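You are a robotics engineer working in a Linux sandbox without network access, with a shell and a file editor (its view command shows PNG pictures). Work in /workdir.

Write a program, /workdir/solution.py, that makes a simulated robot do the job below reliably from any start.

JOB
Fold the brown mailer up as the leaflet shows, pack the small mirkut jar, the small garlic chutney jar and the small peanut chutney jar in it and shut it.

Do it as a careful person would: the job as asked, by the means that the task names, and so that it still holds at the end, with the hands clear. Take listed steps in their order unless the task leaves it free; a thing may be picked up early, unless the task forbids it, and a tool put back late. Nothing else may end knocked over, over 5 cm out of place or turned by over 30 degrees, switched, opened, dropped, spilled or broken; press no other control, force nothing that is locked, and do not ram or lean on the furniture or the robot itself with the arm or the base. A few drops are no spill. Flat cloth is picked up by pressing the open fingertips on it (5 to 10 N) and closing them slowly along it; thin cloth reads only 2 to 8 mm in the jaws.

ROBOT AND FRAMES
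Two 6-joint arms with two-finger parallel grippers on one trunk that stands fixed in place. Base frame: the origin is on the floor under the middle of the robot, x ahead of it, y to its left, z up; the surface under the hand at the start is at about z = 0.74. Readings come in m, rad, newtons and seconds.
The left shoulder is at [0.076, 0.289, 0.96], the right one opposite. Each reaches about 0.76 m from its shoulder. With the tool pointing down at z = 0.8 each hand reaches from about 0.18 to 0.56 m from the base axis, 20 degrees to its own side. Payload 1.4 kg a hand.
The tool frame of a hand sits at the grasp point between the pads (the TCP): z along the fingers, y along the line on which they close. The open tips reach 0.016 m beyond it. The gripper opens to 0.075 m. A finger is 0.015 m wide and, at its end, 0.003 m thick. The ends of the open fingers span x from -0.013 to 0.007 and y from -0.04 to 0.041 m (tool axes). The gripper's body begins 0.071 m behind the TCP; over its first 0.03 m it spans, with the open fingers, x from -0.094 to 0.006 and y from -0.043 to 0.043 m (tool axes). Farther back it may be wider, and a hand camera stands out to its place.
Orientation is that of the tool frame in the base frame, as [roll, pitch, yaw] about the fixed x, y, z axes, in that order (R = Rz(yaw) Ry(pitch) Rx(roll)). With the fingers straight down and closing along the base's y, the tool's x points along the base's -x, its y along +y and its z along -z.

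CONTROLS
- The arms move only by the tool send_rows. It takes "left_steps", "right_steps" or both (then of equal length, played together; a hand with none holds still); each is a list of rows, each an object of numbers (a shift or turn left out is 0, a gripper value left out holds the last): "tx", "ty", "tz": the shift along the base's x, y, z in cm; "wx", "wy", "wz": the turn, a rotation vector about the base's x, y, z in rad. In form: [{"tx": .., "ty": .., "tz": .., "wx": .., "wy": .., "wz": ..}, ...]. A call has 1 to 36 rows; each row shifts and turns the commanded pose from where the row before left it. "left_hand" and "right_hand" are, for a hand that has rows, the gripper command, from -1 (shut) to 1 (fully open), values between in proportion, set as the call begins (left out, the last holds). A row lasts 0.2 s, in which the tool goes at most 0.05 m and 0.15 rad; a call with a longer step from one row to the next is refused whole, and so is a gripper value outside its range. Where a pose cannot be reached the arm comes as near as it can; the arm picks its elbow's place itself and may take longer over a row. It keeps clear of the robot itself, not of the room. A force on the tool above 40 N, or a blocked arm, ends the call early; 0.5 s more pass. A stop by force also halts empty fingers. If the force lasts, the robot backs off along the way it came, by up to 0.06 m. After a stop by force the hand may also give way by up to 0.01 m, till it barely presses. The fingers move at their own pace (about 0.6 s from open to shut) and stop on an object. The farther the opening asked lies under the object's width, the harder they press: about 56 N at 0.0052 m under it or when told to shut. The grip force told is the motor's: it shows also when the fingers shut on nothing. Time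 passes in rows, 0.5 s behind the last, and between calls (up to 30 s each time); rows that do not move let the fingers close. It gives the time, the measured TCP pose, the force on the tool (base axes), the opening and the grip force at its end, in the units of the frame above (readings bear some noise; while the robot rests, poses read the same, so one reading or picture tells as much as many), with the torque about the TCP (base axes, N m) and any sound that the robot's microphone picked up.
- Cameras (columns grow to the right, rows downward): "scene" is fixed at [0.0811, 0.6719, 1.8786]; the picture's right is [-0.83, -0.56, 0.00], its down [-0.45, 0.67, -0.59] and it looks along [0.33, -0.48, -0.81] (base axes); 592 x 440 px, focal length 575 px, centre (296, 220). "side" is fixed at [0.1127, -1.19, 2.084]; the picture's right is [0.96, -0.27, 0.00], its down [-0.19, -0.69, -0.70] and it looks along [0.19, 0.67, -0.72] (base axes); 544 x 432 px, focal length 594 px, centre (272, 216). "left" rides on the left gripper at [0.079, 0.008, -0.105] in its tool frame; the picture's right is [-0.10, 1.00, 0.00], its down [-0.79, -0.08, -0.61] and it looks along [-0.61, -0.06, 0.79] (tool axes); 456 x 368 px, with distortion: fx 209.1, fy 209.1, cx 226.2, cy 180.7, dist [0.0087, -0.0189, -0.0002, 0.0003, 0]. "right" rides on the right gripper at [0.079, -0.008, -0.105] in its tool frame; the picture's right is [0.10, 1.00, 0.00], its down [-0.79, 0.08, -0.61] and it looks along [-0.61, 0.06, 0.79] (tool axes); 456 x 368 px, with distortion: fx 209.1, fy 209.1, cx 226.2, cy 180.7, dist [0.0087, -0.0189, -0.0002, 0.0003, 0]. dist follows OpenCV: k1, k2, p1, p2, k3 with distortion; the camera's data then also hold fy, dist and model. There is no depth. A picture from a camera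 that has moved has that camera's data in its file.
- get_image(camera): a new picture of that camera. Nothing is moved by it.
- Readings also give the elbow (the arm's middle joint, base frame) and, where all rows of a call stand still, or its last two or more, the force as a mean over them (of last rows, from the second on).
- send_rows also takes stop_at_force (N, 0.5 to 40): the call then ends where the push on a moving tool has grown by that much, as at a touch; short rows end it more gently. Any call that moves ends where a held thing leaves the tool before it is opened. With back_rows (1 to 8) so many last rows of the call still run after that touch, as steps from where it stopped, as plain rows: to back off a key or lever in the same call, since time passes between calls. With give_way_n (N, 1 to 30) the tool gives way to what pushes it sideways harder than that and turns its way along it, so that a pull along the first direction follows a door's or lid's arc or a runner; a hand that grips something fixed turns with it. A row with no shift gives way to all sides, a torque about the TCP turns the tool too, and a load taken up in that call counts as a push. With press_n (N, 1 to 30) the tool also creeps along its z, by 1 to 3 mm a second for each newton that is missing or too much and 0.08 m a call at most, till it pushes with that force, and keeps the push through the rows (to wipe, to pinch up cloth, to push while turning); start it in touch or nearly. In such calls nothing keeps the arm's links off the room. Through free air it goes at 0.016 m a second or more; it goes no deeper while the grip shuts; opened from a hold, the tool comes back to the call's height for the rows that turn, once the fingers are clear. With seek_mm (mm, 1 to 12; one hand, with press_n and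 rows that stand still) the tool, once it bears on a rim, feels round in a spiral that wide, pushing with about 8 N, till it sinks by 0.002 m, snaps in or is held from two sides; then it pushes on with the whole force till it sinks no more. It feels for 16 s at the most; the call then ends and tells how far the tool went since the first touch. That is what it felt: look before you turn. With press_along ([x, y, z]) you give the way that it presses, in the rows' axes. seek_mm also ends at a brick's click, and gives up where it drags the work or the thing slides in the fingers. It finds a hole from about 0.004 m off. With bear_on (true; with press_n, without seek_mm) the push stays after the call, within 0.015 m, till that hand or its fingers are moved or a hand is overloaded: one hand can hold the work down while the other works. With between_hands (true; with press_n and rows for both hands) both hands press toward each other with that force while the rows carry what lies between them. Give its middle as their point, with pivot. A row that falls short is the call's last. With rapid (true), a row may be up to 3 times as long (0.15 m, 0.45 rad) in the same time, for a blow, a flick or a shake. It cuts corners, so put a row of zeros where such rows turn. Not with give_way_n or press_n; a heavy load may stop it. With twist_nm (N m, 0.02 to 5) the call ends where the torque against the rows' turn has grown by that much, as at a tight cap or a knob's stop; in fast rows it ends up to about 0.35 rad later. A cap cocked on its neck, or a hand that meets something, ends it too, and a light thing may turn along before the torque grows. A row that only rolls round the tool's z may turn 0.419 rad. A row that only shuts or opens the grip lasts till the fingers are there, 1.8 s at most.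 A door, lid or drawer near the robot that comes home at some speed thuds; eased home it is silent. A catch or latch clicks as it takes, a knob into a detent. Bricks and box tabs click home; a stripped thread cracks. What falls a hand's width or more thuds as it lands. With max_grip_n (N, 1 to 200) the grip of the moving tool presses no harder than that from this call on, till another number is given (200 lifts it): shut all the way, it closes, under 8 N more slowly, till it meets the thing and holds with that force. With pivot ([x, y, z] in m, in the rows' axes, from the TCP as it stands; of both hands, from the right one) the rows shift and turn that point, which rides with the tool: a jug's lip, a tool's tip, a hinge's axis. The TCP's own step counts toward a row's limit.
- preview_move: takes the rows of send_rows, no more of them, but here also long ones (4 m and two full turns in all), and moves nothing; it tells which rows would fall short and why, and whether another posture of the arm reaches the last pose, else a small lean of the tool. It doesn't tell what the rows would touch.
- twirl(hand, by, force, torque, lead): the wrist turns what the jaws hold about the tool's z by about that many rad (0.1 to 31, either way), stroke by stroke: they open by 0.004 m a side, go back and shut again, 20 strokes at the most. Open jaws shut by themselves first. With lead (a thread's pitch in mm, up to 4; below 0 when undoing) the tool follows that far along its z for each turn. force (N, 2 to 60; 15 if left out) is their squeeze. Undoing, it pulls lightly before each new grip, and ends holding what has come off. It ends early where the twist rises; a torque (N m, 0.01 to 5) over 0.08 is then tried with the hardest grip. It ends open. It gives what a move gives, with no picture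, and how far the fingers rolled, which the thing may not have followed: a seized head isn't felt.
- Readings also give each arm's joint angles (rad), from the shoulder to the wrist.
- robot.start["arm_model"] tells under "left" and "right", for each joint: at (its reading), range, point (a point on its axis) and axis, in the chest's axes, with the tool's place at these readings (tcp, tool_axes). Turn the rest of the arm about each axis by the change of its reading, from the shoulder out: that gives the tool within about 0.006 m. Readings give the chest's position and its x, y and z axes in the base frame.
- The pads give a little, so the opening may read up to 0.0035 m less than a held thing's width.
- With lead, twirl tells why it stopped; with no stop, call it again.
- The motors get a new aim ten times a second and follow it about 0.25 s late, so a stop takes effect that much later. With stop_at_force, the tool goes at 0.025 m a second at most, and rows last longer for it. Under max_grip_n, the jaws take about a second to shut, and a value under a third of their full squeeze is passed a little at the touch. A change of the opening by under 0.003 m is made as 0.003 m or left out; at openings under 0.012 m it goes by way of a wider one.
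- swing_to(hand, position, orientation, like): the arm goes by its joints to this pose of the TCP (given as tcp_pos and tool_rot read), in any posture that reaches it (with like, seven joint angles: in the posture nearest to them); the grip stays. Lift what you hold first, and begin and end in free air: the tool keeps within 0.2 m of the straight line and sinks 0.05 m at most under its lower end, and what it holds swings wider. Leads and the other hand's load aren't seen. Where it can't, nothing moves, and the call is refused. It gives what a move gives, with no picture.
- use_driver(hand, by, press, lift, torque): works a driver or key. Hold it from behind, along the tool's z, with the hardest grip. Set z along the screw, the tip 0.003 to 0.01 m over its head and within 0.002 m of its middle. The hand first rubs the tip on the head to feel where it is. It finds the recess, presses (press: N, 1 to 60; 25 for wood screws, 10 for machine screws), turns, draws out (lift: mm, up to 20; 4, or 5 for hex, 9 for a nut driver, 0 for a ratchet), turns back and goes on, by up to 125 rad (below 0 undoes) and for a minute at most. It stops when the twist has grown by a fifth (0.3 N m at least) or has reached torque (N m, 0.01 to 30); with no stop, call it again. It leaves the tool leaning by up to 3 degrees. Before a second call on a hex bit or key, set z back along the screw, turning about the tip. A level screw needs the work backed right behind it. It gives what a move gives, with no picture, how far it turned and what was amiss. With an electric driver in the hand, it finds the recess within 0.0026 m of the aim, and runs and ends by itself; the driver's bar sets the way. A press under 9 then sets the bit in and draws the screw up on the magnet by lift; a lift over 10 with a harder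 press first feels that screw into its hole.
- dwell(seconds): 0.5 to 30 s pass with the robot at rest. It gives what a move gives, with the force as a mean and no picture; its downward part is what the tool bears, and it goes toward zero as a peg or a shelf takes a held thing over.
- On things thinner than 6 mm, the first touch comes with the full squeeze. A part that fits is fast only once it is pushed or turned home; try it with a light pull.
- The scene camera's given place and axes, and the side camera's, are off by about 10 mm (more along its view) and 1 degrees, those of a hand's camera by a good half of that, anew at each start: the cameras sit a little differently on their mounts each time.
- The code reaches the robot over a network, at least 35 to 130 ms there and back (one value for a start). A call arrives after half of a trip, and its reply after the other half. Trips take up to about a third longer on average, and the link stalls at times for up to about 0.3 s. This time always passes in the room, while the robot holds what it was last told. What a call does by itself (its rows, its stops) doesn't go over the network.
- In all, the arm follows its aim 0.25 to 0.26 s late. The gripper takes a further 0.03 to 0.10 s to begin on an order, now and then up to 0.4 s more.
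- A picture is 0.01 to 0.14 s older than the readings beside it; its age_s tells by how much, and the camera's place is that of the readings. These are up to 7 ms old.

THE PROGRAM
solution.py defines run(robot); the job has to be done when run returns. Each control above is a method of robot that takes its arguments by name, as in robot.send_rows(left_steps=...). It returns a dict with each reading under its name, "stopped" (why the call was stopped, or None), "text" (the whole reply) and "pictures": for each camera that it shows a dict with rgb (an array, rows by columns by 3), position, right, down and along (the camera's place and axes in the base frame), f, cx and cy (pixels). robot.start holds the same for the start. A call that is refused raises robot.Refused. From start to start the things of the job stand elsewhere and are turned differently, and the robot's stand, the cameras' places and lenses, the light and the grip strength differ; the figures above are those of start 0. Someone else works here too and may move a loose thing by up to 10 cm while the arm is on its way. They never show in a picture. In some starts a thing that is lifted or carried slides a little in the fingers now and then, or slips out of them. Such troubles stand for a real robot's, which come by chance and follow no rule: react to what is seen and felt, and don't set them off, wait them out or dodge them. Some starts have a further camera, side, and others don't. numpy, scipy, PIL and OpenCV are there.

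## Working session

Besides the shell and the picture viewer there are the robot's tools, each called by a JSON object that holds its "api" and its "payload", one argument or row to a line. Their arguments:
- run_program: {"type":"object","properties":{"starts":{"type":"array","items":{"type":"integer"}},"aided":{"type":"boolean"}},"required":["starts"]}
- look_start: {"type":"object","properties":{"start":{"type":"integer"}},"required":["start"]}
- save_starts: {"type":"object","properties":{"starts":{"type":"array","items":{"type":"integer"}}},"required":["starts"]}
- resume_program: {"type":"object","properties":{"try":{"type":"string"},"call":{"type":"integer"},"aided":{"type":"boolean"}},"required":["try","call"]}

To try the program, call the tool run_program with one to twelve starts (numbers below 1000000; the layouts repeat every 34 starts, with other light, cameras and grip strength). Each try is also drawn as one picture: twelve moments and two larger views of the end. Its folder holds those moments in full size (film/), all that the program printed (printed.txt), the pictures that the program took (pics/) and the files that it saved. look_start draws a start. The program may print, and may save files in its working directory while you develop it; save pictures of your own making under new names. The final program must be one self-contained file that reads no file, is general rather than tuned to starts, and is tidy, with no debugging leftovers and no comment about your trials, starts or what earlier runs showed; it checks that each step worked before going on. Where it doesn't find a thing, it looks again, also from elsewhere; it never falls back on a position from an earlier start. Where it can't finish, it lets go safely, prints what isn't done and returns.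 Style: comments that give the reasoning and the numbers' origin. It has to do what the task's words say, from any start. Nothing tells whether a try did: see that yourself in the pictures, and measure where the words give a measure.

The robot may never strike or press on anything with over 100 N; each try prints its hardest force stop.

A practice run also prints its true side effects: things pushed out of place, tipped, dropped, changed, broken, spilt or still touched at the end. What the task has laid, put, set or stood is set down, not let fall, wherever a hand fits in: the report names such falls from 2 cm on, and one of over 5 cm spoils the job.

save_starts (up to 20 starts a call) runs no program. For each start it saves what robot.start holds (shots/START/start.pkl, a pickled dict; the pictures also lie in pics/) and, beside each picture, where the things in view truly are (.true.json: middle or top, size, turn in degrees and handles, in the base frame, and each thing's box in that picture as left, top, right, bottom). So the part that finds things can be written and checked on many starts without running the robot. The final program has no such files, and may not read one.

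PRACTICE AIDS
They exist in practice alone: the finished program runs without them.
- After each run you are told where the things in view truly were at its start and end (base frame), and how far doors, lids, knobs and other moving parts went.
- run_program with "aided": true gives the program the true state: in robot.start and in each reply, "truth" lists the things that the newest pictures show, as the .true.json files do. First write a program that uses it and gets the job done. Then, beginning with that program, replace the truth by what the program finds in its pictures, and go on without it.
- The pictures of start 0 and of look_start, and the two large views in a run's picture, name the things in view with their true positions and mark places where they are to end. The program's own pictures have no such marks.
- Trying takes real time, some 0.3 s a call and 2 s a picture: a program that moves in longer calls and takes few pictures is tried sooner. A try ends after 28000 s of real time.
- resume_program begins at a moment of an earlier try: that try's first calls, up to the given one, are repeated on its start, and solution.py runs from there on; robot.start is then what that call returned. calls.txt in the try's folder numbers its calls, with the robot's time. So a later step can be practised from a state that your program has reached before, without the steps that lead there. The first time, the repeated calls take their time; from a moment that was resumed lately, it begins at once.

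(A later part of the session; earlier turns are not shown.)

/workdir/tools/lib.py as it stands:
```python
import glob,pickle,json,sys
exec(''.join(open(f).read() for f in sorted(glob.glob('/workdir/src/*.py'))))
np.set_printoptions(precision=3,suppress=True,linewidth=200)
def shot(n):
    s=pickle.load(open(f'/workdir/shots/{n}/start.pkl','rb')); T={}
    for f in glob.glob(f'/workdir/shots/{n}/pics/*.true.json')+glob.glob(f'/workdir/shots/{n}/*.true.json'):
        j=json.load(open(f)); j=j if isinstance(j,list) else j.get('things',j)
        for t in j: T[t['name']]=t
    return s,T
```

```bash
cd /workdir; cat src/e_setup.py src/f_fold.py tools/dbg.py tools/mk.sh tools/off.py
```

```text
# ---------------------------------------------------------------- finding the blank

def sign(arm):
    return 1 if arm.side == 'left' else -1


def parked(arm):
    """A high pose beside the work, clear of the other arm and of the cameras' view."""
    return hand((0.30, sign(arm) * 0.42, 0.97), heading=sign(arm) * 10)


def find_blank(rig):
    """The flat blank's pose by the fixed cameras, or None."""
    found = [search_blank(rig.look(camera)) for camera in rig.fixed]
    box, share = max(found, key=lambda f: f[1])
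    return box if share > 0.35 else None


def viewpoints(arm, box):
    """Poses from which the hand's camera sees most of the blank, with every joint in
    a different place each time, so that their errors can be told apart."""
    s, shoulder = sign(arm), arm.pivots[0]
    middle = apply(box, mm(30, 0, 0))
    bearing = np.degrees(np.arctan2(*(middle - shoulder)[1::-1]))
    far = np.clip(np.linalg.norm((middle - shoulder)[:2]), 0.30, 0.47)
    for swing, radius, height, heading, lean, spin in (
            (0, far - 0.06, 0.17, 0, 0, 0), (22, far + 0.0, 0.10, -70, 15, 0), (12, far + 0.03, 0.07, -30, 35, 70),
            (-3, far + 0.05, 0.10, 0, 25, -60), (-14, far - 0.03, 0.12, 30, 15, 20), (5, far - 0.12, 0.09, -10, 10, 0)):
        angle = np.radians(bearing + s * swing)
        point = np.r_[shoulder[:2] + radius * np.array([np.cos(angle), np.sin(angle)]), TABLE + height]
        yield hand(point, bearing + s * heading, lean, s * spin)


def calibrate_arm(rig, arm, box):
    """Sight the blank from several postures; the number of sightings that worked."""
    pictures = []
    for T in viewpoints(arm, box):
        if arm.command_for(T, arm.command_q)[2] > 0.03:
            continue
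        rig.move({arm: T}, speed=0.22, hold=2, gaps={arm: MAX_GAP})
        view = rig.look(arm.side)
        pictures.append(view.picture)
        begin = view.T
        if len(arm.sightings) < 2:  # still up to some 40 px off: match the whole shape first
            seen, _ = search_blank(view, yaw_of(box) + np.arange(-10, 11, 2))
            begin = box @ inverse(seen) @ view.T
        sighting = sight_blank(view, box, begin)
        if sighting:
            arm.sightings.append((arm.reading, arm.q, *sighting))
            arm.calibrate()
    arm.mount = sight_fingers(pictures, arm.mount)
    arm.calibrate()
    return len(arm.sightings)


def calibrate(rig):
    """Bring both arms and the fixed cameras into one frame, that of the flat blank."""
    rig.move({arm: parked(arm) for arm in rig.arms.values()}, speed=0.22, hold=1)
    box = find_blank(rig)
    for camera in rig.fixed:
        view = rig.look(camera)
        seen, _ = search_blank(view, yaw_of(box) + np.arange(-6, 7, 1.5))
        sighting = sight_blank(view, box, box @ inverse(seen) @ view.T)
        if sighting:
            rig.fixed[camera] = sighting[0]
    for arm in rig.arms.values():
        calibrate_arm(rig, arm, box)
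        rig.move({arm: parked(arm)}, speed=0.22)
    return box


# ---------------------------------------------------------------- folding

def cs(degrees):
    return np.cos(np.radians(degrees)), np.sin(np.radians(degrees))


def raised(T, height):
    return pose(p=mm(0, 0, height)) @ T


class Job:
    """The steps of the job. Places are given in mm in the mailer's frame."""

    def __init__(self, rig, box):
        self.rig, self.box, self.angles = rig, box, {}

    def at(self, point, heading=0, lean=0, spin=0, side=0, at=(0, 0, 16)):
        return self.box @ hand(mm(*point), heading, lean, spin, mm(*at), side)

    def push(self, arm, T, force, at=(0, 0, 16)):
        return arm.pushing(T, self.box[:3, :3] @ np.array(force, float), mm(*at))

    def hold_inside(self, arm, y=58):
        s = sign(arm)
        return self.at((10, s * y, 3), 0, 13, -s * 90, -s * 15)

    def hold_flap(self, arm):
        s = sign(arm)
        return self.at((0, s * 160, 3), side=-s * 28)

    def raise_front(self, seconds=20):
        rig, left, right = self.rig, self.rig.left, self.rig.right
        pad = (0, 27, 16)
        hold = self.at((105, 5, 3), 0, 10, 0, -30)

        def edge(x, z, lean=5):
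            return self.at((x, -45, z), 0, lean, 90, 22, pad)

        def arc(angle, along, across, lean=5, radius=180):
            c, s = cs(angle)
            return self.push(right, edge(56.5 - radius * c, radius * s + 2, lean),
                             (along * c + across * s, 1, across * c - along * s), pad)

        def gripped(bottom, front, at=(0, 0, 16)):
            point = (56.5 - 113 * cs(bottom)[0] - 32 * cs(front)[0], -45, 113 * cs(bottom)[1] + 32 * cs(front)[1])
            return self.at(point, 0, 90 - front, 90, 22, at)

        rig.swing({left: raised(hold, 50), right: edge(-135, 50)}, gaps={left: 0, right: 0.054})
        rig.move({left: raised(hold, 8), right: edge(-133, 10)}, speed=0.1)
        rig.move({left: hold, right: edge(-133, 2)}, speed=0.03)
        rig.move({left: self.push(left, hold, (-7, -5, -28)), right: arc(0, 0, -5)}, speed=0.06, hold=1)
        rig.move({right: [arc(*a) for a in ((0, 14, -6), (0, 14, -1), (5, 14, 1), (14, 14, 2.5), (25, 14, 3))]},
                 speed=0.06, hold=10)
        rig.move({right: [edge(-135, 80), edge(-138, 12, 18)]}, speed=0.12)
        rig.move({right: [edge(-138, 2, 18), arc(0, 0, -4, 18), arc(0, 8, -4, 18), arc(0, 8, -1, 18)]}, speed=0.05)
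        rig.move({right: [arc(*a) for a in ((10, 8, 2, 20), (20, 7, 3, 25, 178), (30, 5, 3, 30, 175),
                                            (40, 2, 2, 35, 165), (50, 0, 1, 35, 150), (55, 0, 1, 35, 145))]}, speed=0.08)
        self.note('lifted')
        rig.move({right: gripped(55, 55, (0, 12, 16))}, gaps={right: 0.024}, speed=0.05)
        rig.move({right: gripped(55, 55)}, gaps={right: 0}, max_grip_n=25, speed=0.02, hold=4)
        rig.move({right: [gripped(45, 75), gripped(35, 90), gripped(30, 100)]}, speed=0.08)
        inside = self.at((25, 15, 3), 0, 5, 0, -25)
        rig.move({left: [hold, raised(hold, 60)]})
        rig.move({right: [gripped(15, 100), gripped(0, 100)], left: [raised(hold, 70), raised(inside, 60)]}, speed=0.1)
        rig.move({left: raised(inside, 10)}, speed=0.1)
        rig.move({left: [inside, self.push(left, inside, (-2, -4, -18))]}, speed=0.04, hold=1)
        pad = (0, 15, 16)

        def outside(x, z, lean):
            return self.at((x, -50, z), 0, lean, 90, 28, pad)
        rig.move({right: outside(-54, 45, 0)}, speed=0.05, gaps={right: 0.03})
        rig.move({right: [self.push(right, outside(x, z, lean), (0.06 * z, 0, -0.06 * (x + 56)), pad)
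                          for x, z, lean in ((-25, 36, 5), (-14, 24, 10))]}, speed=0.08)
        rig.dwell(seconds)
        self.note('front held')
        rig.move({right: [outside(-45, 60, 5), outside(-55, 100, 5)]}, speed=0.1, hold=2)
        self.note('front')

    def raise_back(self, seconds=20):
        rig, left, right = self.rig, self.rig.left, self.rig.right

        def hook(angle, heading, lean, y=83):
            c, s = cs(angle)
            return self.at((56.5 + 214 * c + 7 * s, y, 214 * s - 7 * c), heading, lean, 90, at=(0, 0, -14))
        hold = self.hold_flap(right)
        rig.move({right: [raised(hold, 90), raised(hold, 10)]}, gaps={right: 0})
        rig.move({right: [hold, self.push(right, hold, (0, 4, -18))],
                  left: [left.aim, self.at((25, 15, 3), 0, 5, 0, -25)]}, speed=0.04)
        rig.move({left: self.at((15, 60, 120), 0, 5, 0, -25)})
        rig.swing({left: raised(hook(13, -55, 68, 160), 90)})
        rig.move({left: [hook(13, -55, 68, 160), hook(13, -55, 68)]}, speed=0.1)
        rig.move({left: [hook(*a) for a in ((25, -60, 75), (45, -68, 80), (60, -72, 80), (75, -75, 80), (90, -78, 80),
                                            (105, -80, 80), (120, -83, 80), (133, -85, 75), (143, -85, 72))]})
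        rig.dwell(seconds)
        self.note('back held')
        rig.move({left: [hook(125, -83, 80), hook(100, -80, 80), hook(80, -75, 80), hook(80, -75, 80, 170)]}, hold=2)
        rig.move({right: [hold, raised(hold, 80)], left: self.at((-10, 190, 200), -50, 50, 50)})
        self.note('back')

    def fold_back_ear(self, worker, holder):
        rig, s = self.rig, sign(worker)
        name = worker.side + ' back ear'

        def ear(angle, heading, lean, spin, clear, force=0, out=38, up=20):
            panel = self.box @ fold({'back': 82, name: angle})[name]
            T = hand(apply(panel, mm(56.5 + up, s * (95 + out), -clear)), yaw_of(self.box) - s * heading, lean, -s * spin)
            return worker.pushing(T, force * panel[:3, 2])
        hold = self.hold_inside(holder)
        beside = ear(0, 80, 48, -88, 18, out=68, up=35)
        rig.swing({holder: raised(hold, 100), worker: pose(p=self.box[:3, :3] @ mm(-30, s * 30, 70)) @ beside},
                  gaps={holder: 0, worker: 0})
        rig.move({holder: raised(hold, 10), worker: beside}, speed=0.12)
        rig.move({holder: [hold, self.push(holder, hold, (0, s * 2, -20))],
                  worker: [beside, ear(0, 80, 47, -82, 22, out=33, up=24)]}, speed=0.05)
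        self.note('ready')
        rig.move({worker: [ear(*a, up=24) for a in ((20, 80, 47, -82, 8, 2, 34), (45, 76, 49, -84, 7, 2, 37),
                                                    (65, 60, 50, -85, 6, 2, 37))]}, speed=0.1, hold=3)
        self.note('hooked')
        rig.move({worker: [ear(45, 70, 49, -84, 10, out=42), self.at((15, s * 175, 30), -s * 70, 48, s * 84),
                           self.at((5, s * 175, 30), -s * 72, 44, -s * 10), ear(30, 75, 44, 12, 20, out=44)]})
        self.note('again')
        rig.move({worker: [ear(*a) for a in ((45, 68, 44, 18, 5, 2), (85, 58, 44, 28, 4, 2), (115, 59, 44, 26, 4, 2),
                                             (142, 60, 44, 25, 3, 2))]}, speed=0.1, hold=25)
        self.note('ear held')
        rig.move({worker: [ear(100, 58, 44, 28, 10), ear(70, 58, 44, 28, 25), self.at((10, s * 170, 110), -s * 58, 35, -s * 20)]})
        rig.move({holder: [hold, raised(hold, 90)]})

    def fold_front_ear(self, worker, holder):
        rig, s = self.rig, sign(worker)
        name = worker.side + ' front ear'

        def ear(angle, twist=0):
            grasp = pose(np.column_stack([-s * Y, np.cross(X, -s * Y), X]) @ turn(Z, s * twist), mm(-106.5, s * 126, 1.5))
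            return self.box @ fold({'front': self.angles['front'], name: angle})[name] @ grasp
        hold = self.hold_flap(holder)
        rig.move({holder: [raised(hold, 90), raised(hold, 10)]})
        rig.swing({worker: raised(ear(5, 25), 60)}, gaps={worker: 0.045})
        rig.move({holder: [hold, self.push(holder, hold, (0, s * 4, -16))],
                  worker: [raised(ear(5, 25), 40), ear(5, 25)]}, speed=0.05)
        rig.move({worker: ear(30)}, gaps={worker: 0}, max_grip_n=15, speed=0.03, hold=3)
        rig.move({worker: [ear(a) for a in range(40, 146, 15)]}, speed=0.1, hold=25)
        rig.move({worker: [ear(a) for a in (130, 115, 100, 82)]}, speed=0.1)
        rig.grip({worker: 0.025})
        rig.move({worker: raised(ear(82), 60), holder: [hold, raised(hold, 90)]}, speed=0.12)
        self.note('front ear')

    def note(self, tag):
        pass


# ---------------------------------------------------------------- DEV ONLY
import pickle, os, time
np.set_printoptions(precision=1,suppress=True,linewidth=200)
SH={'front wall':'F','back wall':'B','right front ear':'rfe','left front ear':'lfe','right back ear':'rbe','left back ear':'lbe','right outer wall':'rO','right wall top':'rT','right inner wall':'rI','left outer wall':'lO','left wall top':'lT','left inner wall':'lI','lid':'L','right lid wing':'rW','left lid wing':'lW','tuck flap':'T'}
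LONG={'F':'front','B':'back','rfe':'right front ear','lfe':'left front ear','rbe':'right back ear','lbe':'left back ear','rO':'right outer','rT':'right rim','rI':'right inner','lO':'left outer','lT':'left rim','lI':'left inner','L':'lid','rW':'right wing','lW':'left wing','T':'tuck'}
class G: n=0; gauge=np.eye(4); ang={}; seen={}
_take=Rig.take
def take(self,reply):
    _take(self,reply)
    for t in reply.get('truth',[]): G.seen[t['name']]=t
    extra={k:v for k,v in reply.items() if not any(k.endswith(e) for e in ('stopped','so far','text','_pos','_rot','force','moment','_gap','angles','elbow','z of','position','axes','truth','pictures','arm_model')) and k!='t'}
    if extra: print('   extra',extra)
    if reply.get('stopped'): print('   STOP',reply['stopped'])
Rig.take=take
def truth(rig): return {t['name']:t for t in rig.reply.get('truth',[])}
def true_box(rig):
    m=truth(rig).get('brown mailer') or G.seen['brown mailer']; return G.gauge@on_table(*m['centre'][:2],m['yaw']+90)
def true_angles(rig): return {LONG[v]:G.seen['brown mailer '+k]['now'] for k,v in SH.items() if 'brown mailer '+k in G.seen}
def say(rig,tag='',*arms,box=None):
    T=truth(rig); o=f"[{rig.reply['t']:.0f}] {tag}: "
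    if 'brown mailer' in T: m=T['brown mailer']; o+=f"({m['centre'][0]*1e3:.0f},{m['centre'][1]*1e3:.0f},{m['centre'][2]*1e3-741:.0f}) y{m['yaw']+90:.0f} t{m['tilt']} "
    o+=' '.join(f"{v}{'=' if 'brown mailer '+k in T else '~'}{G.seen['brown mailer '+k]['now']:.0f}" for k,v in SH.items() if 'brown mailer '+k in G.seen and abs(G.seen['brown mailer '+k]['now'])>1.5)
    for a in arms:
        b=true_box(rig) if box is None else box; e=offset(a.aim,a.tool); Rb=b[:3,:3]
        o+=f"\n    {a.side[0]} tip{apply(inverse(b)@a.tool,[0,0,TIP])*1e3} lag{e[:3]@Rb*1e3}{np.degrees(e[3:]@Rb)} F{a.force@Rb} g{a.gap*1e3:.1f}"
    print(o)
def snap(rig,tag,cams=('scene','side','left','right'),box=None):
    out={};Ts={}
    for c in cams:
        if c not in rig.fixed and c not in rig.arms: continue
        r=rig.robot.get_image(camera=c); out[c]=r['pictures'][c]; Ts[c]=rig.fixed[c] if c in rig.fixed else rig.arms[c].tool@rig.arms[c].mount
        if 'truth' in r:
            rig.reply['truth']=r['truth']
            for t in r['truth']: G.seen[t['name']]=t
    d=dict(pics=out,Ts=Ts,last={k:v for k,v in rig.reply.items() if k!='pictures'},tools={s:(a.tool,a.gap) for s,a in rig.arms.items()},gauge=G.gauge,ang=true_angles(rig))
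    if box is not None: d['centre']=box[:3,3]+[0,0,.04]; d['box']=box
    elif G.seen: d['box']=true_box(rig)
    pickle.dump(d,open(f'snap_{G.n:02d}_{tag.replace(" ","_")}.pkl','wb')); G.n+=1
def startno(): return os.getcwd().split('start')[-1].split('_')[0]
def setup(robot):
    "calibrated rig, cached per start"
    robot=Counted(robot); rig=Rig(robot); rig.take(robot.start); f=f'/workdir/cache/cal{startno()}.pkl'
    if os.path.exists(f):
        box,rig.fixed,c=pickle.load(open(f,'rb'))
        for s,a in rig.arms.items(): a.errors,a.mount,a.sightings=c[s]
    else:
        box=calibrate(rig); data=(box,rig.fixed,{s:(a.errors,a.mount,a.sightings) for s,a in rig.arms.items()})
        pickle.dump(data,open('cal.pkl','wb'))
        try: pickle.dump(data,open(f,'wb'))
        except OSError as e: print(e)
        for a in rig.arms.values(): print(a.side,len(a.sightings),np.degrees(a.errors[:6]),a.errors[6:9]*1e3,np.degrees(a.errors[9:]))
    if 'truth' in robot.start:
        m=[t for t in robot.start['truth'] if t['name']=='brown mailer'][0]; G.gauge=box@inverse(on_table(*m['centre'][:2],m['yaw']+90))
    return rig,box

_cf=Arm.command_for
def command_for(self,T,q):
    o=_cf(self,T,q); G.miss=max(getattr(G,'miss',0),o[2]); return o
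Arm.command_for=command_for
_mv=Rig.move
def move(self,*a,**k):
    G.miss=0; o=_mv(self,*a,**k)
    if G.miss>0.002: print(f'   MISS {G.miss*1e3:.0f} mm')
    return o
Rig.move=move


# ---- collision cloud of a hand (tool frame) and arm
from scipy.spatial import cKDTree, ConvexHull
def _hull(P,step=.006):
    P=np.array(P,float)/1e3; out=[]
    for s in ConvexHull(P).simplices:
        a,b,c=P[s]; n=int(max(np.linalg.norm(b-a),np.linalg.norm(c-a),np.linalg.norm(c-b))/step)+1
        out+=[a+(b-a)*i/n+(c-a)*j/n for i in range(n+1) for j in range(n+1-i)]
    return np.unique(np.round(np.array(out)/.002),axis=0)*.002
_F=_hull([(x,y,z) for x0,x1,t,z in((-6,7,2.7,16),(-25,7,7.4,-11),(-41,7,17,-34),(-55,7,21,-46),(-94,7,23,-64)) for x in(x0,x1) for y in(0,t)])
_c=[(np.cos(a),np.sin(a)) for a in np.arange(0,6.28,.524)]
_B=np.vstack([_hull([(x,y,z) for x in(-94,6) for y in(-45,45) for z in(-68,-101)]),_hull([(-44+34*c,34*s,z) for c,s in _c for z in(-101,-200)]),
   _hull([(x,y,z) for x in(72,98) for y in(-20,20) for z in(-97,-124)]),_hull([(x,y,z) for x in(0,80) for y in(-6,6) for z in(-110,-124)])])
def cloud(arm,T,gap,q=None):
    P=apply(T,np.vstack([_B,_F+[0,gap/2,0],(_F+[0,gap/2,0])*[1,-1,1]]))
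    if q is not None:
        _,pv,ax=arm.chain(q); j4=apply(T,mm(-44,0,-166)); ex=[]
        for a,b,r in((pv[2],pv[3],.035),(pv[3],j4,.042)):
            u=unit(np.cross(b-a,[.3,.5,.8])); v=np.cross(unit(b-a),u)
            ex+=[a+(b-a)*t+r*(c*u+s*v) for t in np.linspace(-.1,1.1,16) for c,s in _c]
        out=-np.cross(ax[3],unit(j4-pv[3])); v=np.cross(out,ax[3])
        ex+=[j4+out*t+r*(c*ax[3]+s*v) for t,r in((.03,.038),(.045,.038),(.06,.038),(.075,.038),(.088,.038),(.1,.034),(.103,.018)) for c,s in _c]
        P=np.vstack([P,ex])
    return P
def deck(P): return np.maximum(P[:,0]-.15,P[:,2]-.845).min()
def clear(A,B): return cKDTree(A).query(B,distance_upper_bound=.2)[0].min()
_play=Rig.play
def play(self,plans,gaps,options):
    t0=time.process_time(); n=len(next(iter(plans.values()))); worst=(1,0); low=dk=1
    if getattr(G,'check',True):
      for i in sorted(set(list(range(n-1,0,-4)))):
        C=[]
        for a in (self.left,self.right):
            c,q=plans[a][i] if a in plans else (a.command,a.command_q); C.append(cloud(a,c,gaps.get(a,a.gap),q))
            T=a.true(c,q); T[2,3]+=max(0,TABLE-apply(T,[0,0,TIP])[2]); low=min(low,apply(T,_B)[:,2].min()-TABLE)
        dk=min(dk,deck(C[0]),deck(C[1]))
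        worst=min(worst,(clear(C[0][::3],C[1][::3]),i))
      if worst[0]<.008: print(f'   CLOSE hands {worst[0]*1e3:.0f} mm at row {worst[1]}/{n}')
      if dk<.01: print(f'   DECK {dk*1e3:.0f} mm')
      if low<.012: print(f'   LOW body {low*1e3:.0f} mm')
    o=_play(self,plans,gaps,options)
    G.log=getattr(G,'log',[])+[(a.side,a.command_q,a.q,a.force,np.array(self.reply[a.side+'_moment'])) for a in plans]; pickle.dump(G.log,open('log.pkl','wb'))
    return o
Rig.play=play

# ---- checkpoints: mark(job,'name') saves; resume('RUN','name') restores when run through resume_program
class Counted:
    def __init__(s,r,n=0): s._r=r; G.calls=n; s.start=r.start; s.Refused=r.Refused
    def __getattr__(s,k):
        f=getattr(s._r,k)
        def g(*a,**kw): G.calls+=1; return f(*a,**kw)
        return g
def mark(rig,name,*state):
    d={k:v for k,v in vars(rig).items() if k not in('robot','arms','left','right')}
    pickle.dump((d,{s:vars(a) for s,a in rig.arms.items()},state,G.calls,G.gauge,G.seen),open(f'mark_{name}.pkl','wb')); print(f'== {name} call {G.calls}')
def restore(robot,run,name):
    import glob
    d,arms,state,n,G.gauge,G.seen=pickle.load(open(glob.glob(f'/workdir/runs/{run}_*/mark_{name}.pkl')[0],'rb'))
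    rig=Rig.__new__(Rig); vars(rig).update(d); rig.arms={s:Arm.__new__(Arm) for s in arms}
    for s in arms: vars(rig.arms[s]).update(arms[s])
    rig.left,rig.right=rig.arms.values(); rig.robot=Counted(robot,n)
    if 'truth' in robot.start: rig.reply['truth']=robot.start['truth']
    return (rig,*state)
up=lambda T,z: pose(p=z*Z/1e3)@T
cs=lambda a:(np.cos(np.radians(a)),np.sin(np.radians(a)))

def _locate(self):
    self.box=true_box(self.rig); self.angles=true_angles(self.rig)
Job.locate=_locate
Job.note=lambda self,tag,*arms: say(self.rig,tag,*arms,box=self.box)
def jmark(job,name): mark(job.rig,name,{k:v for k,v in vars(job).items() if k!='rig'})
def jrestore(robot,run,name):
    rig,d=restore(robot,run,name); job=Job.__new__(Job); vars(job).update(d); job.rig=rig; return job
#!/bin/bash
cd /workdir; cat src/*.py tools/dbg.py - > solution.py; python3 -m py_compile solution.py
exec(open('/workdir/tools/lib.py').read()); exec(open('/workdir/tools/dbg.py').read())
class FR: start=shot(0)[0]
rig=Rig(FR); L,R=rig.left,rig.right
BOXES=[on_table(*b) for b in((.39,.12,0),(.43,.12,0),(.39,.18,0))]
def chk(tag,gl=0,gr=0,fl=None,fr=None,**P):
    o=tag+': '
    for b in BOXES:
        C=[];C0=[]
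        for k,T in P.items():
            a=L if k=='l' else R; f=fl if k=='l' else fr; W=b@T if f is None else a.pushing(b@T,f); q,m=a.posture(W); mg=np.minimum(q-a.limits[:,0],a.limits[:,1]-q); 
            o+=f"{k}:"+(f"MISS{m*1e3:.0f}" if m>1e-3 else f"j{mg.argmin()+1}={np.degrees(mg.min()):.0f}")+' '; C.append(cloud(a,W,gl if k=='l' else gr,q)); C0.append(cloud(a,b@T,gl if k=='l' else gr,a.posture(b@T)[0]))
        dk=min(map(deck,C))
        if dk<.02: o+=f'DECK{dk*1e3:.0f} '
        if len(C)==2: o+=f"d{clear(*C)*1e3:.0f}/{clear(*C0)*1e3:.0f} "
        o+='| '
    print(o,'low',[int(apply(T,_B)[:,2].min()*1e3) for T in P.values()])
def h(p,*a,**k): return hand(mm(*p),*a,**k)
def _fill(p):
    o=(p.outline[:,:2]*1e3).astype('f'); lo,hi=o.min(0),o.max(0)
    g=[(x,y) for x in np.arange(lo[0],hi[0],5) for y in np.arange(lo[1],hi[1],5) if cv2.pointPolygonTest(o,(float(x),float(y)),False)>=0]
    g+=[tuple(a+(b-a)*t) for a,b in zip(o,np.roll(o,-1,0)) for t in np.linspace(0,1,max(2,int(np.linalg.norm(b-a)/4)))]
    return np.array([mm(x,y,1.5) for x,y in g])
FILL={n:_fill(p) for n,p in PANELS.items()}; ABBR={v:k for k,v in LONG.items()}; ABBR['bottom']='base'
_chk=chk
def chk(tag,gl=0,gr=0,fl=None,fr=None,A=None,near=10,**P):
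    _chk(tag,gl,gr,fl,fr,**P)
    if A is None: return
    fr_=fold({LONG[k]:v for k,v in A.items()}); b=BOXES[0]; o=''
    for k,T in P.items():
        a=L if k=='l' else R; C=apply(inverse(b),cloud(a,b@T,gl if k=='l' else gr,a.posture(b@T)[0])); nb,nf=len(_B),2*len(_F)
        for part,Q in (('body',C[:nb]),('finger',C[nb:nb+nf]),('arm',C[nb+nf:])):
            t=cKDTree(Q)
            for n,F in FILL.items():
                W=apply(fr_[n],F); d,i=t.query(W,distance_upper_bound=near/1e3); j=d.argmin()
                if d[j]<1: o+=f" {k}.{part}-{ABBR[n]}:{d[j]*1e3:.0f}"+(f"@{apply(inverse(T),Q[i[j]])[2]*1e3-16:.0f}" if part=='finger' else '')
    print('      card',o)

def path(tag,way,side,gap=0,other=None,near=12,n=4,boxes=None,og=0):
    "way: [(T, angles dict)], in box frame"
    a,o=(L,R) if side=='l' else (R,L); best={}; out=tag+': '
    pts=[(blend(A,B,t),{k:(1-t)*aa.get(k,0)+t*ab.get(k,0) for k in {*aa,*ab}},i+t) for i,((A,aa),(B,ab)) in enumerate(zip(way,way[1:])) for t in np.arange(n)/n]+[(*way[-1],len(way)-1)]
    for bi,b in enumerate(boxes or BOXES):
        q=a.posture(b@pts[0][0])[0]; mg=(9,0,0); miss=0; dk=hh=1; low=1
        CO=cloud(o,b@other,og,o.posture(b@other)[0])[::2] if other is not None else None
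        for T,A,t in pts:
            _,q,m=a.command_for(b@T,q); miss=max(miss,m); g=np.minimum(q-a.limits[:,0],a.limits[:,1]-q); mg=min(mg,(g.min(),g.argmin()+1,t))
            C=cloud(a,b@T,gap,q); dk=min(dk,deck(C)); low=min(low,C[:len(_B),2].min()-TABLE)
            if CO is not None: hh=min(hh,clear(CO,C[::3]))
            if bi: continue
            fr=fold({LONG[k]:v for k,v in A.items()}); C=apply(inverse(b),C); nb,nf=len(_B),2*len(_F)
            for part,Q in (('body',C[:nb]),('fing',C[nb:nb+nf]),('arm',C[nb+nf:])):
                tr=cKDTree(Q)
                for nm,F in FILL.items():
                    d,i=tr.query(apply(fr[nm],F),distance_upper_bound=near/1e3); j=d.argmin()
                    if d[j]<1: best.setdefault(f'{part}-{ABBR[nm]}',[]).append((round(d[j]*1e3),t))
        out+=(f'MISS{miss*1e3:.0f} ' if miss>1e-3 else '')+f'j{mg[1]}={np.degrees(mg[0]):.0f}@{mg[2]} '+(f'DECK{dk*1e3:.0f} ' if dk<.025 else '')+(f'hands{hh*1e3:.0f} ' if hh<.1 else '')+'| '
    print(out+f'low {low*1e3:.0f}\n     '+'  '.join(f'{k}:{min(v)[0]}@{min(v)[1]}({v[0][1]}-{v[-1][1]})' for k,v in best.items()))
```

```bash
cd /workdir; cat cache/exp030.py; echo -----; cat cache/exp039.py; echo ----; cat runs/040_start0/printed.txt | head -60; cat runs/030_start0/printed.txt | tail -40
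```

```text
def run(robot):
    rig,box=setup(robot); L,R=rig.left,rig.right
    V=lambda *f: box[:3,:3]@np.array(f,float)
    H=lambda p,*a,**k: box@hand(mm(*p),*a,**k)
    up=lambda T,z: pose(p=z*Z/1e3)@T
    cs=lambda a:(np.cos(np.radians(a)),np.sin(np.radians(a)))
    pad=mm(0,27,16)
    hold=H((105,5,3),0,10,0,side=-30)
    W=lambda x,z,lean=5: H((x,-45,z),0,lean,90,at=pad,side=22)
    rig.swing({L:up(hold,50),R:W(-135,50)},gaps={L:0,R:.054})
    rig.move({L:up(hold,8),R:W(-133,10)},speed=.1)
    rig.move({L:hold,R:W(-133,2)},speed=.03)
    def arc(a,n,t,lean=5,r=180):
        c,s=cs(a)
        return R.pushing(W(56.5-r*c,r*s+2,lean),V(n*c+t*s,1,-n*s+t*c),pad)
    rig.move({L:L.pushing(hold,V(-7,-5,-28)),R:arc(0,0,-5)},speed=.06,hold=1); say(rig,'down',L)
    def d():
        A=true_angles(rig); b,f=np.radians([A['back'],A['front']]); e=113*np.sin(b)+67*np.sin(b+f)
        low=apply(inverse(box)@R.tool,[mm(-5.9,27,16),mm(7.3,27,16)])[:,2].min()*1e3
        return f"{e:5.1f}/{e-low:4.1f} B{A['back']:.1f} F{A['front']:.1f}"
    rig.move({R:[arc(0,14,-6),arc(0,14,-1),arc(5,14,1),arc(14,14,2.5),arc(25,14,3)]},speed=.06,hold=10); print(d())
    rig.move({R:[W(-135,80),W(-138,12,18)]},speed=.12); print(d())
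    rig.move({R:[W(-138,2,18),arc(0,0,-4,18),arc(0,8,-4,18),arc(0,8,-1,18)]},speed=.05); print(d())
    for a,n,t,lean,r in ((10,8,2,20,180),(20,7,3,25,178),(30,5,3,30,175),(40,2,2,35,165),(50,0,1,35,150),(55,0,1,35,145)):
        rig.move({R:arc(a,n,t,lean,r)},speed=.08); print(a,d())
    def G_(b,a,at=mm(0,0,16),side=22):
        return H((56.5-113*cs(b)[0]-32*cs(a)[0],-45,113*cs(b)[1]+32*cs(a)[1]),0,90-a,90,side=side,at=at)
    rig.move({R:G_(55,55,mm(0,12,16))},gaps={R:.024},speed=.05)
    rig.move({R:G_(55,55)},gaps={R:0},max_grip_n=25,speed=.02,hold=4); say(rig,'grip',R,box=box); snap(rig,'grip',('scene','side','right'))
    for b,a in ((45,75),(35,90),(30,100)):
        rig.move({R:G_(b,a)},speed=.08); say(rig,f'{b} {a}',R,box=box)
    hold2=H((25,15,3),0,5,0,side=-25)
    rig.move({L:[hold,up(hold,60)]},speed=.15); say(rig,'let',R,box=box)
    rig.move({R:[G_(15,100),G_(0,100)],L:[up(hold,70),up(hold2,60)]},speed=.1); say(rig,'flat',R,box=box); snap(rig,'flat',('scene','side'))
    rig.move({L:up(hold2,10)},speed=.1)
    rig.move({L:[hold2,L.pushing(hold2,V(-2,-4,-18))]},speed=.04,hold=1); say(rig,'pressed',R,L,box=box)
    at=mm(0,15,16); F=lambda x,z,lean: H((x,-50,z),0,lean,90,at=at,side=28)
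    rig.move({R:F(-54,45,0)},speed=.05,gaps={R:.03})
    for x,z,lean in ((-25,36,5),(-14,24,10)):
        rig.move({R:R.pushing(F(x,z,lean),V(3*z/50,0,-3*(x+56)/50),at)},speed=.08); say(rig,f'{x}',R,box=box)
    rig.move({R:[]},hold=15); say(rig,'held'); snap(rig,'held',('scene','side'))
    rig.move({R:[F(-45,60,5),F(-55,100,5)]},speed=.1,hold=2); say(rig,'free'); snap(rig,'free',('scene','side'))
    mark(rig,'front',box)
-----
def run(robot):
    rig,box=restore(robot,'038','ears'); L,R=rig.left,rig.right
    V=lambda *f: box[:3,:3]@np.array(f,float)
    H=lambda p,*a,**k: box@hand(mm(*p),*a,**k)
    rig.move({L:H((-40,160,190),0,10,-30)},speed=.15)
    for s,W,K in ((-1,R,L),):
        box=true_box(rig); g=.05
        hold=H((5,-s*50,3),0,13,s*90,side=s*18)
        pad=lambda g,f=1:(0,f*s*g/2,TIP)
        Wp=lambda y,z,sg,lean,g,f=1,x=0: H((x,s*y,z),0,lean,0,at=pad(g,f),side=-s*sg)
        def arc(a,n,t,sg=10,ln=3,r=139):
            c,sn=cs(a)
            return W.pushing(Wp(98.2+r*c,r*sn+2,sg,ln,g),V(0,-s*(n*c+t*sn),-n*sn+t*c),pad(g))
        rig.swing({K:up(hold,100),W:Wp(247,70,10,3,g)},gaps={K:0,W:g})
        rig.move({K:up(hold,10),W:Wp(247,10,10,3,g)},speed=.12)
        rig.move({K:[hold,K.pushing(hold,V(0,s*5,-24))],W:[Wp(246,2,10,3,g),arc(0,0,-4)]},speed=.04); say(rig,'ready',K,W,box=box)
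        rig.move({W:[arc(0,10,-5),arc(0,10,-1),arc(5,10,1),arc(14,10,1.5,14)]},speed=.06); say(rig,'a14',W,box=box)
        for a in ((25,8,1.5,20,6),(37,5,1.5,25,9,136),(50,2,1.5,30,12,128),(70,0,1.5,28,18,122),(90,0,2,25,18,120)):
            rig.move({W:arc(*a)},speed=.1); say(rig,f'a{a[0]}')
        rig.move({W:Wp(58,106,28,18,g)},speed=.1,hold=5); say(rig,'psi',W,box=box); snap(rig,'psi',('scene','side','right'))
        rig.move({W:[Wp(110,125,25,18,g),Wp(150,150,15,18,g),Wp(200,150,5,18,.075,-1)]},speed=.15); say(rig,'free'); snap(rig,'free',('scene','side','right'))
        g=.075
        rig.move({W:[Wp(200,95,5,18,g,-1),Wp(120,102,8,18,g,-1)]},speed=.12,gaps={W:g}); say(rig,'in')
        for y,z,sg in ((75,106,8),(52,88,5),(46,70,2),(48,52,0)):
            rig.move({W:Wp(y,z,sg,20,g,-1,-5)},speed=.1); say(rig,f'{y} {z}',W,box=box)
        snap(rig,'down',('scene','side','right'))
        for y,z,g in ((54,40,.05),(68,30,.035),(82,25,.02)):
            rig.move({W:Wp(y,z,0,22,g,-1,-8)},speed=.05,gaps={W:g},hold=2,max_grip_n=40); say(rig,f'{y} {z}',W,box=box)
        rig.move({W:Wp(95,25,0,22,0,-1,-8)},speed=.05,gaps={W:0},hold=6); say(rig,f'shut',W,box=box); snap(rig,'shut',('scene','side','right'))
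        rig.grip({W:.04}); say(rig,'open')
        rig.move({W:Wp(95,110,0,22,0,-1,-20),K:[hold,up(hold,100)]},speed=.1); say(rig,'done'); snap(rig,'done',('scene','side','right'))
    mark(rig,'right',box)
----
[24] lifted: (406,119,45) y7 t52 F=5 B=51 rO=2 lO=2
[62] front held: (392,116,0) y6 t0 F=88 B=20
[64] front: (392,116,0) y6 t0 F=52 B=20
== front call 19
[102] back held: (387,117,1) y8 t0 F=52 B~20 rbe=-2 L=10
[108] back: (387,117,1) y8 t0 F=52 B=78
== back call 28
[115] ready: (387,117,0) y8 t0 F=52 B=78
[118] hooked: (387,117,0) y8 t0 F=52 B=85 rbe=65
[122] again: (387,117,0) y8 t0 F=52 B=78 rbe=32
[129] ear held: (387,117,0) y8 t0 F=52 B=66 rbe=142
[161] front ear: (396,118,1) y10 t0 F=31 B~66 rfe=-2 rbe=82
[169] ready: (396,118,0) y10 t0 F=31 B=66 rfe=-2 rbe=82 lbe=2
[171] hooked: (396,118,0) y10 t0 F~31 B=82 rbe=82 lbe=67
[176] again: (396,118,0) y10 t0 F=31 B=78 rbe=82 lbe=33
[183] ear held: (396,118,0) y10 t0 F=31 B=67 rbe=82 lbe=143
Traceback (most recent call last):
  File "solution.py", line 944, in run
    job.locate(); job.fold_back_ear(W,K); job.locate(); job.fold_front_ear(W,K); snap(rig,'ears')
                                                        ~~~~~~~~~~~~~~~~~~^^^^^
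  File "solution.py", line 786, in fold_front_ear
    rig.swing({worker: raised(ear(5, 25), 60)}, gaps={worker: 0.045})
    ~~~~~~~~~^^^^^^^^^^^^^^^^^^^^^^^^^^^^^^^^^^^^^^^^^^^^^^^^^^^^^^^^
  File "solution.py", line 534, in swing
    raise Unfinished('a place is out of reach')
<run_path>.Unfinished: a place is out of reach
[10] down: (384,118,1) y6 t0 
    l tip[96.7  7.8 -2.7] lag[-107.7   42.1  -86.9][14.7 18.5 -4.5] F[ 3.2  4.8 30.1] g0.0
 74.5/-0.1 B20.2 F11.8
  6.8/-5.2 B2.5 F-0.9
  4.3/ 2.1 B1.7 F-0.9
10  33.3/ 1.7 B10.2 F1.2
20  78.5/10.8 B23.6 F6.2
30 103.6/10.8 B32.9 F6.2
40 115.3/12.0 B37.6 F6.2
50 136.4/18.0 B47.1 F6.1
55 144.8/23.1 B51.7 F5.2
[31] grip: (404,119,44) y7 t50 F=6 B=49 rO=2 lO=2
    r tip[-31.3 -45.7 114.9] lag[4.3 0.7 3.7][ 0.4 -1.1 -0.6] F[0.7 1.2 0.4] g2.4
[32] 45 75: (406,119,45) y7 t52 F=19 B=52 rO=2 lO=2
    r tip[-21.8 -44.5 119.3] lag[-9.2 -0.5 -8.2][-0.1  3.2 -0.6] F[-2.9 -3.5  0.3] g2.4
[34] 35 90: (398,118,38) y7 t41 F=45 B=41 rO=2 lO=2
    r tip[-28.1 -44.7 106.6] lag[-7.3 -0.2 -9.8][-0.3  2.6 -0.8] F[-1.5 -1.3  1.1] g2.4
[35] 30 100: (394,118,32) y7 t34 F=63 B=34 rO=2 lO=2
    r tip[-31.2 -44.1  95.3] lag[-4.1 -0.8 -7.3][-0.3  2.  -0.5] F[-5.8 -3.9  0.8] g2.4
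[37] let: (394,118,32) y7 t34 F=64 B=34
    r tip[-31.3 -44.1  95.5] lag[-4.  -0.8 -7.5][-0.3  2.  -0.5] F[-2.8 -2.6  2. ] g2.4
[39] flat: (388,117,5) y6 t4 F=94 B=21
    r tip[-48.  -43.8  39.8] lag[-2.7 -1.2 -8.3][-0.3  1.  -0.2] F[ 1.1 -0.4  3.2] g2.4
[43] pressed: (388,117,0) y6 t0 F=98 B=21
    r tip[-47.7 -44.3  32.5] lag[-3.  -0.7 -1. ][-0.2  0.9 -0.2] F[-0.3 -1.5  0.5] g2.4
    l tip[24.4 16.6  3.5] lag[-34.1  18.2 -44.2][ 7.1  5.1 -2. ] F[ 1.5  4.8 18.2] g0.0
[45] -25: (388,117,0) y6 t0 F=103 B=21
    r tip[-26.8 -52.6  37.4] lag[28.6 -0.8 -1.2][ 0.  -6.3 -1.3] F[-2.4  2.9  2.9] g30.9
[46] -14: (388,117,0) y6 t0 F=134 B=21
    r tip[-13.9 -52.5  28.2] lag[18.2 -3.9 -7.6][-1.3 -4.6 -0.7] F[0.3 2.8 6.2] g30.9
[50] held: (388,117,0) y6 t0 F=135 B=21
[52] free: (388,117,0) y6 t0 F=76 B=21
== front call 36
```

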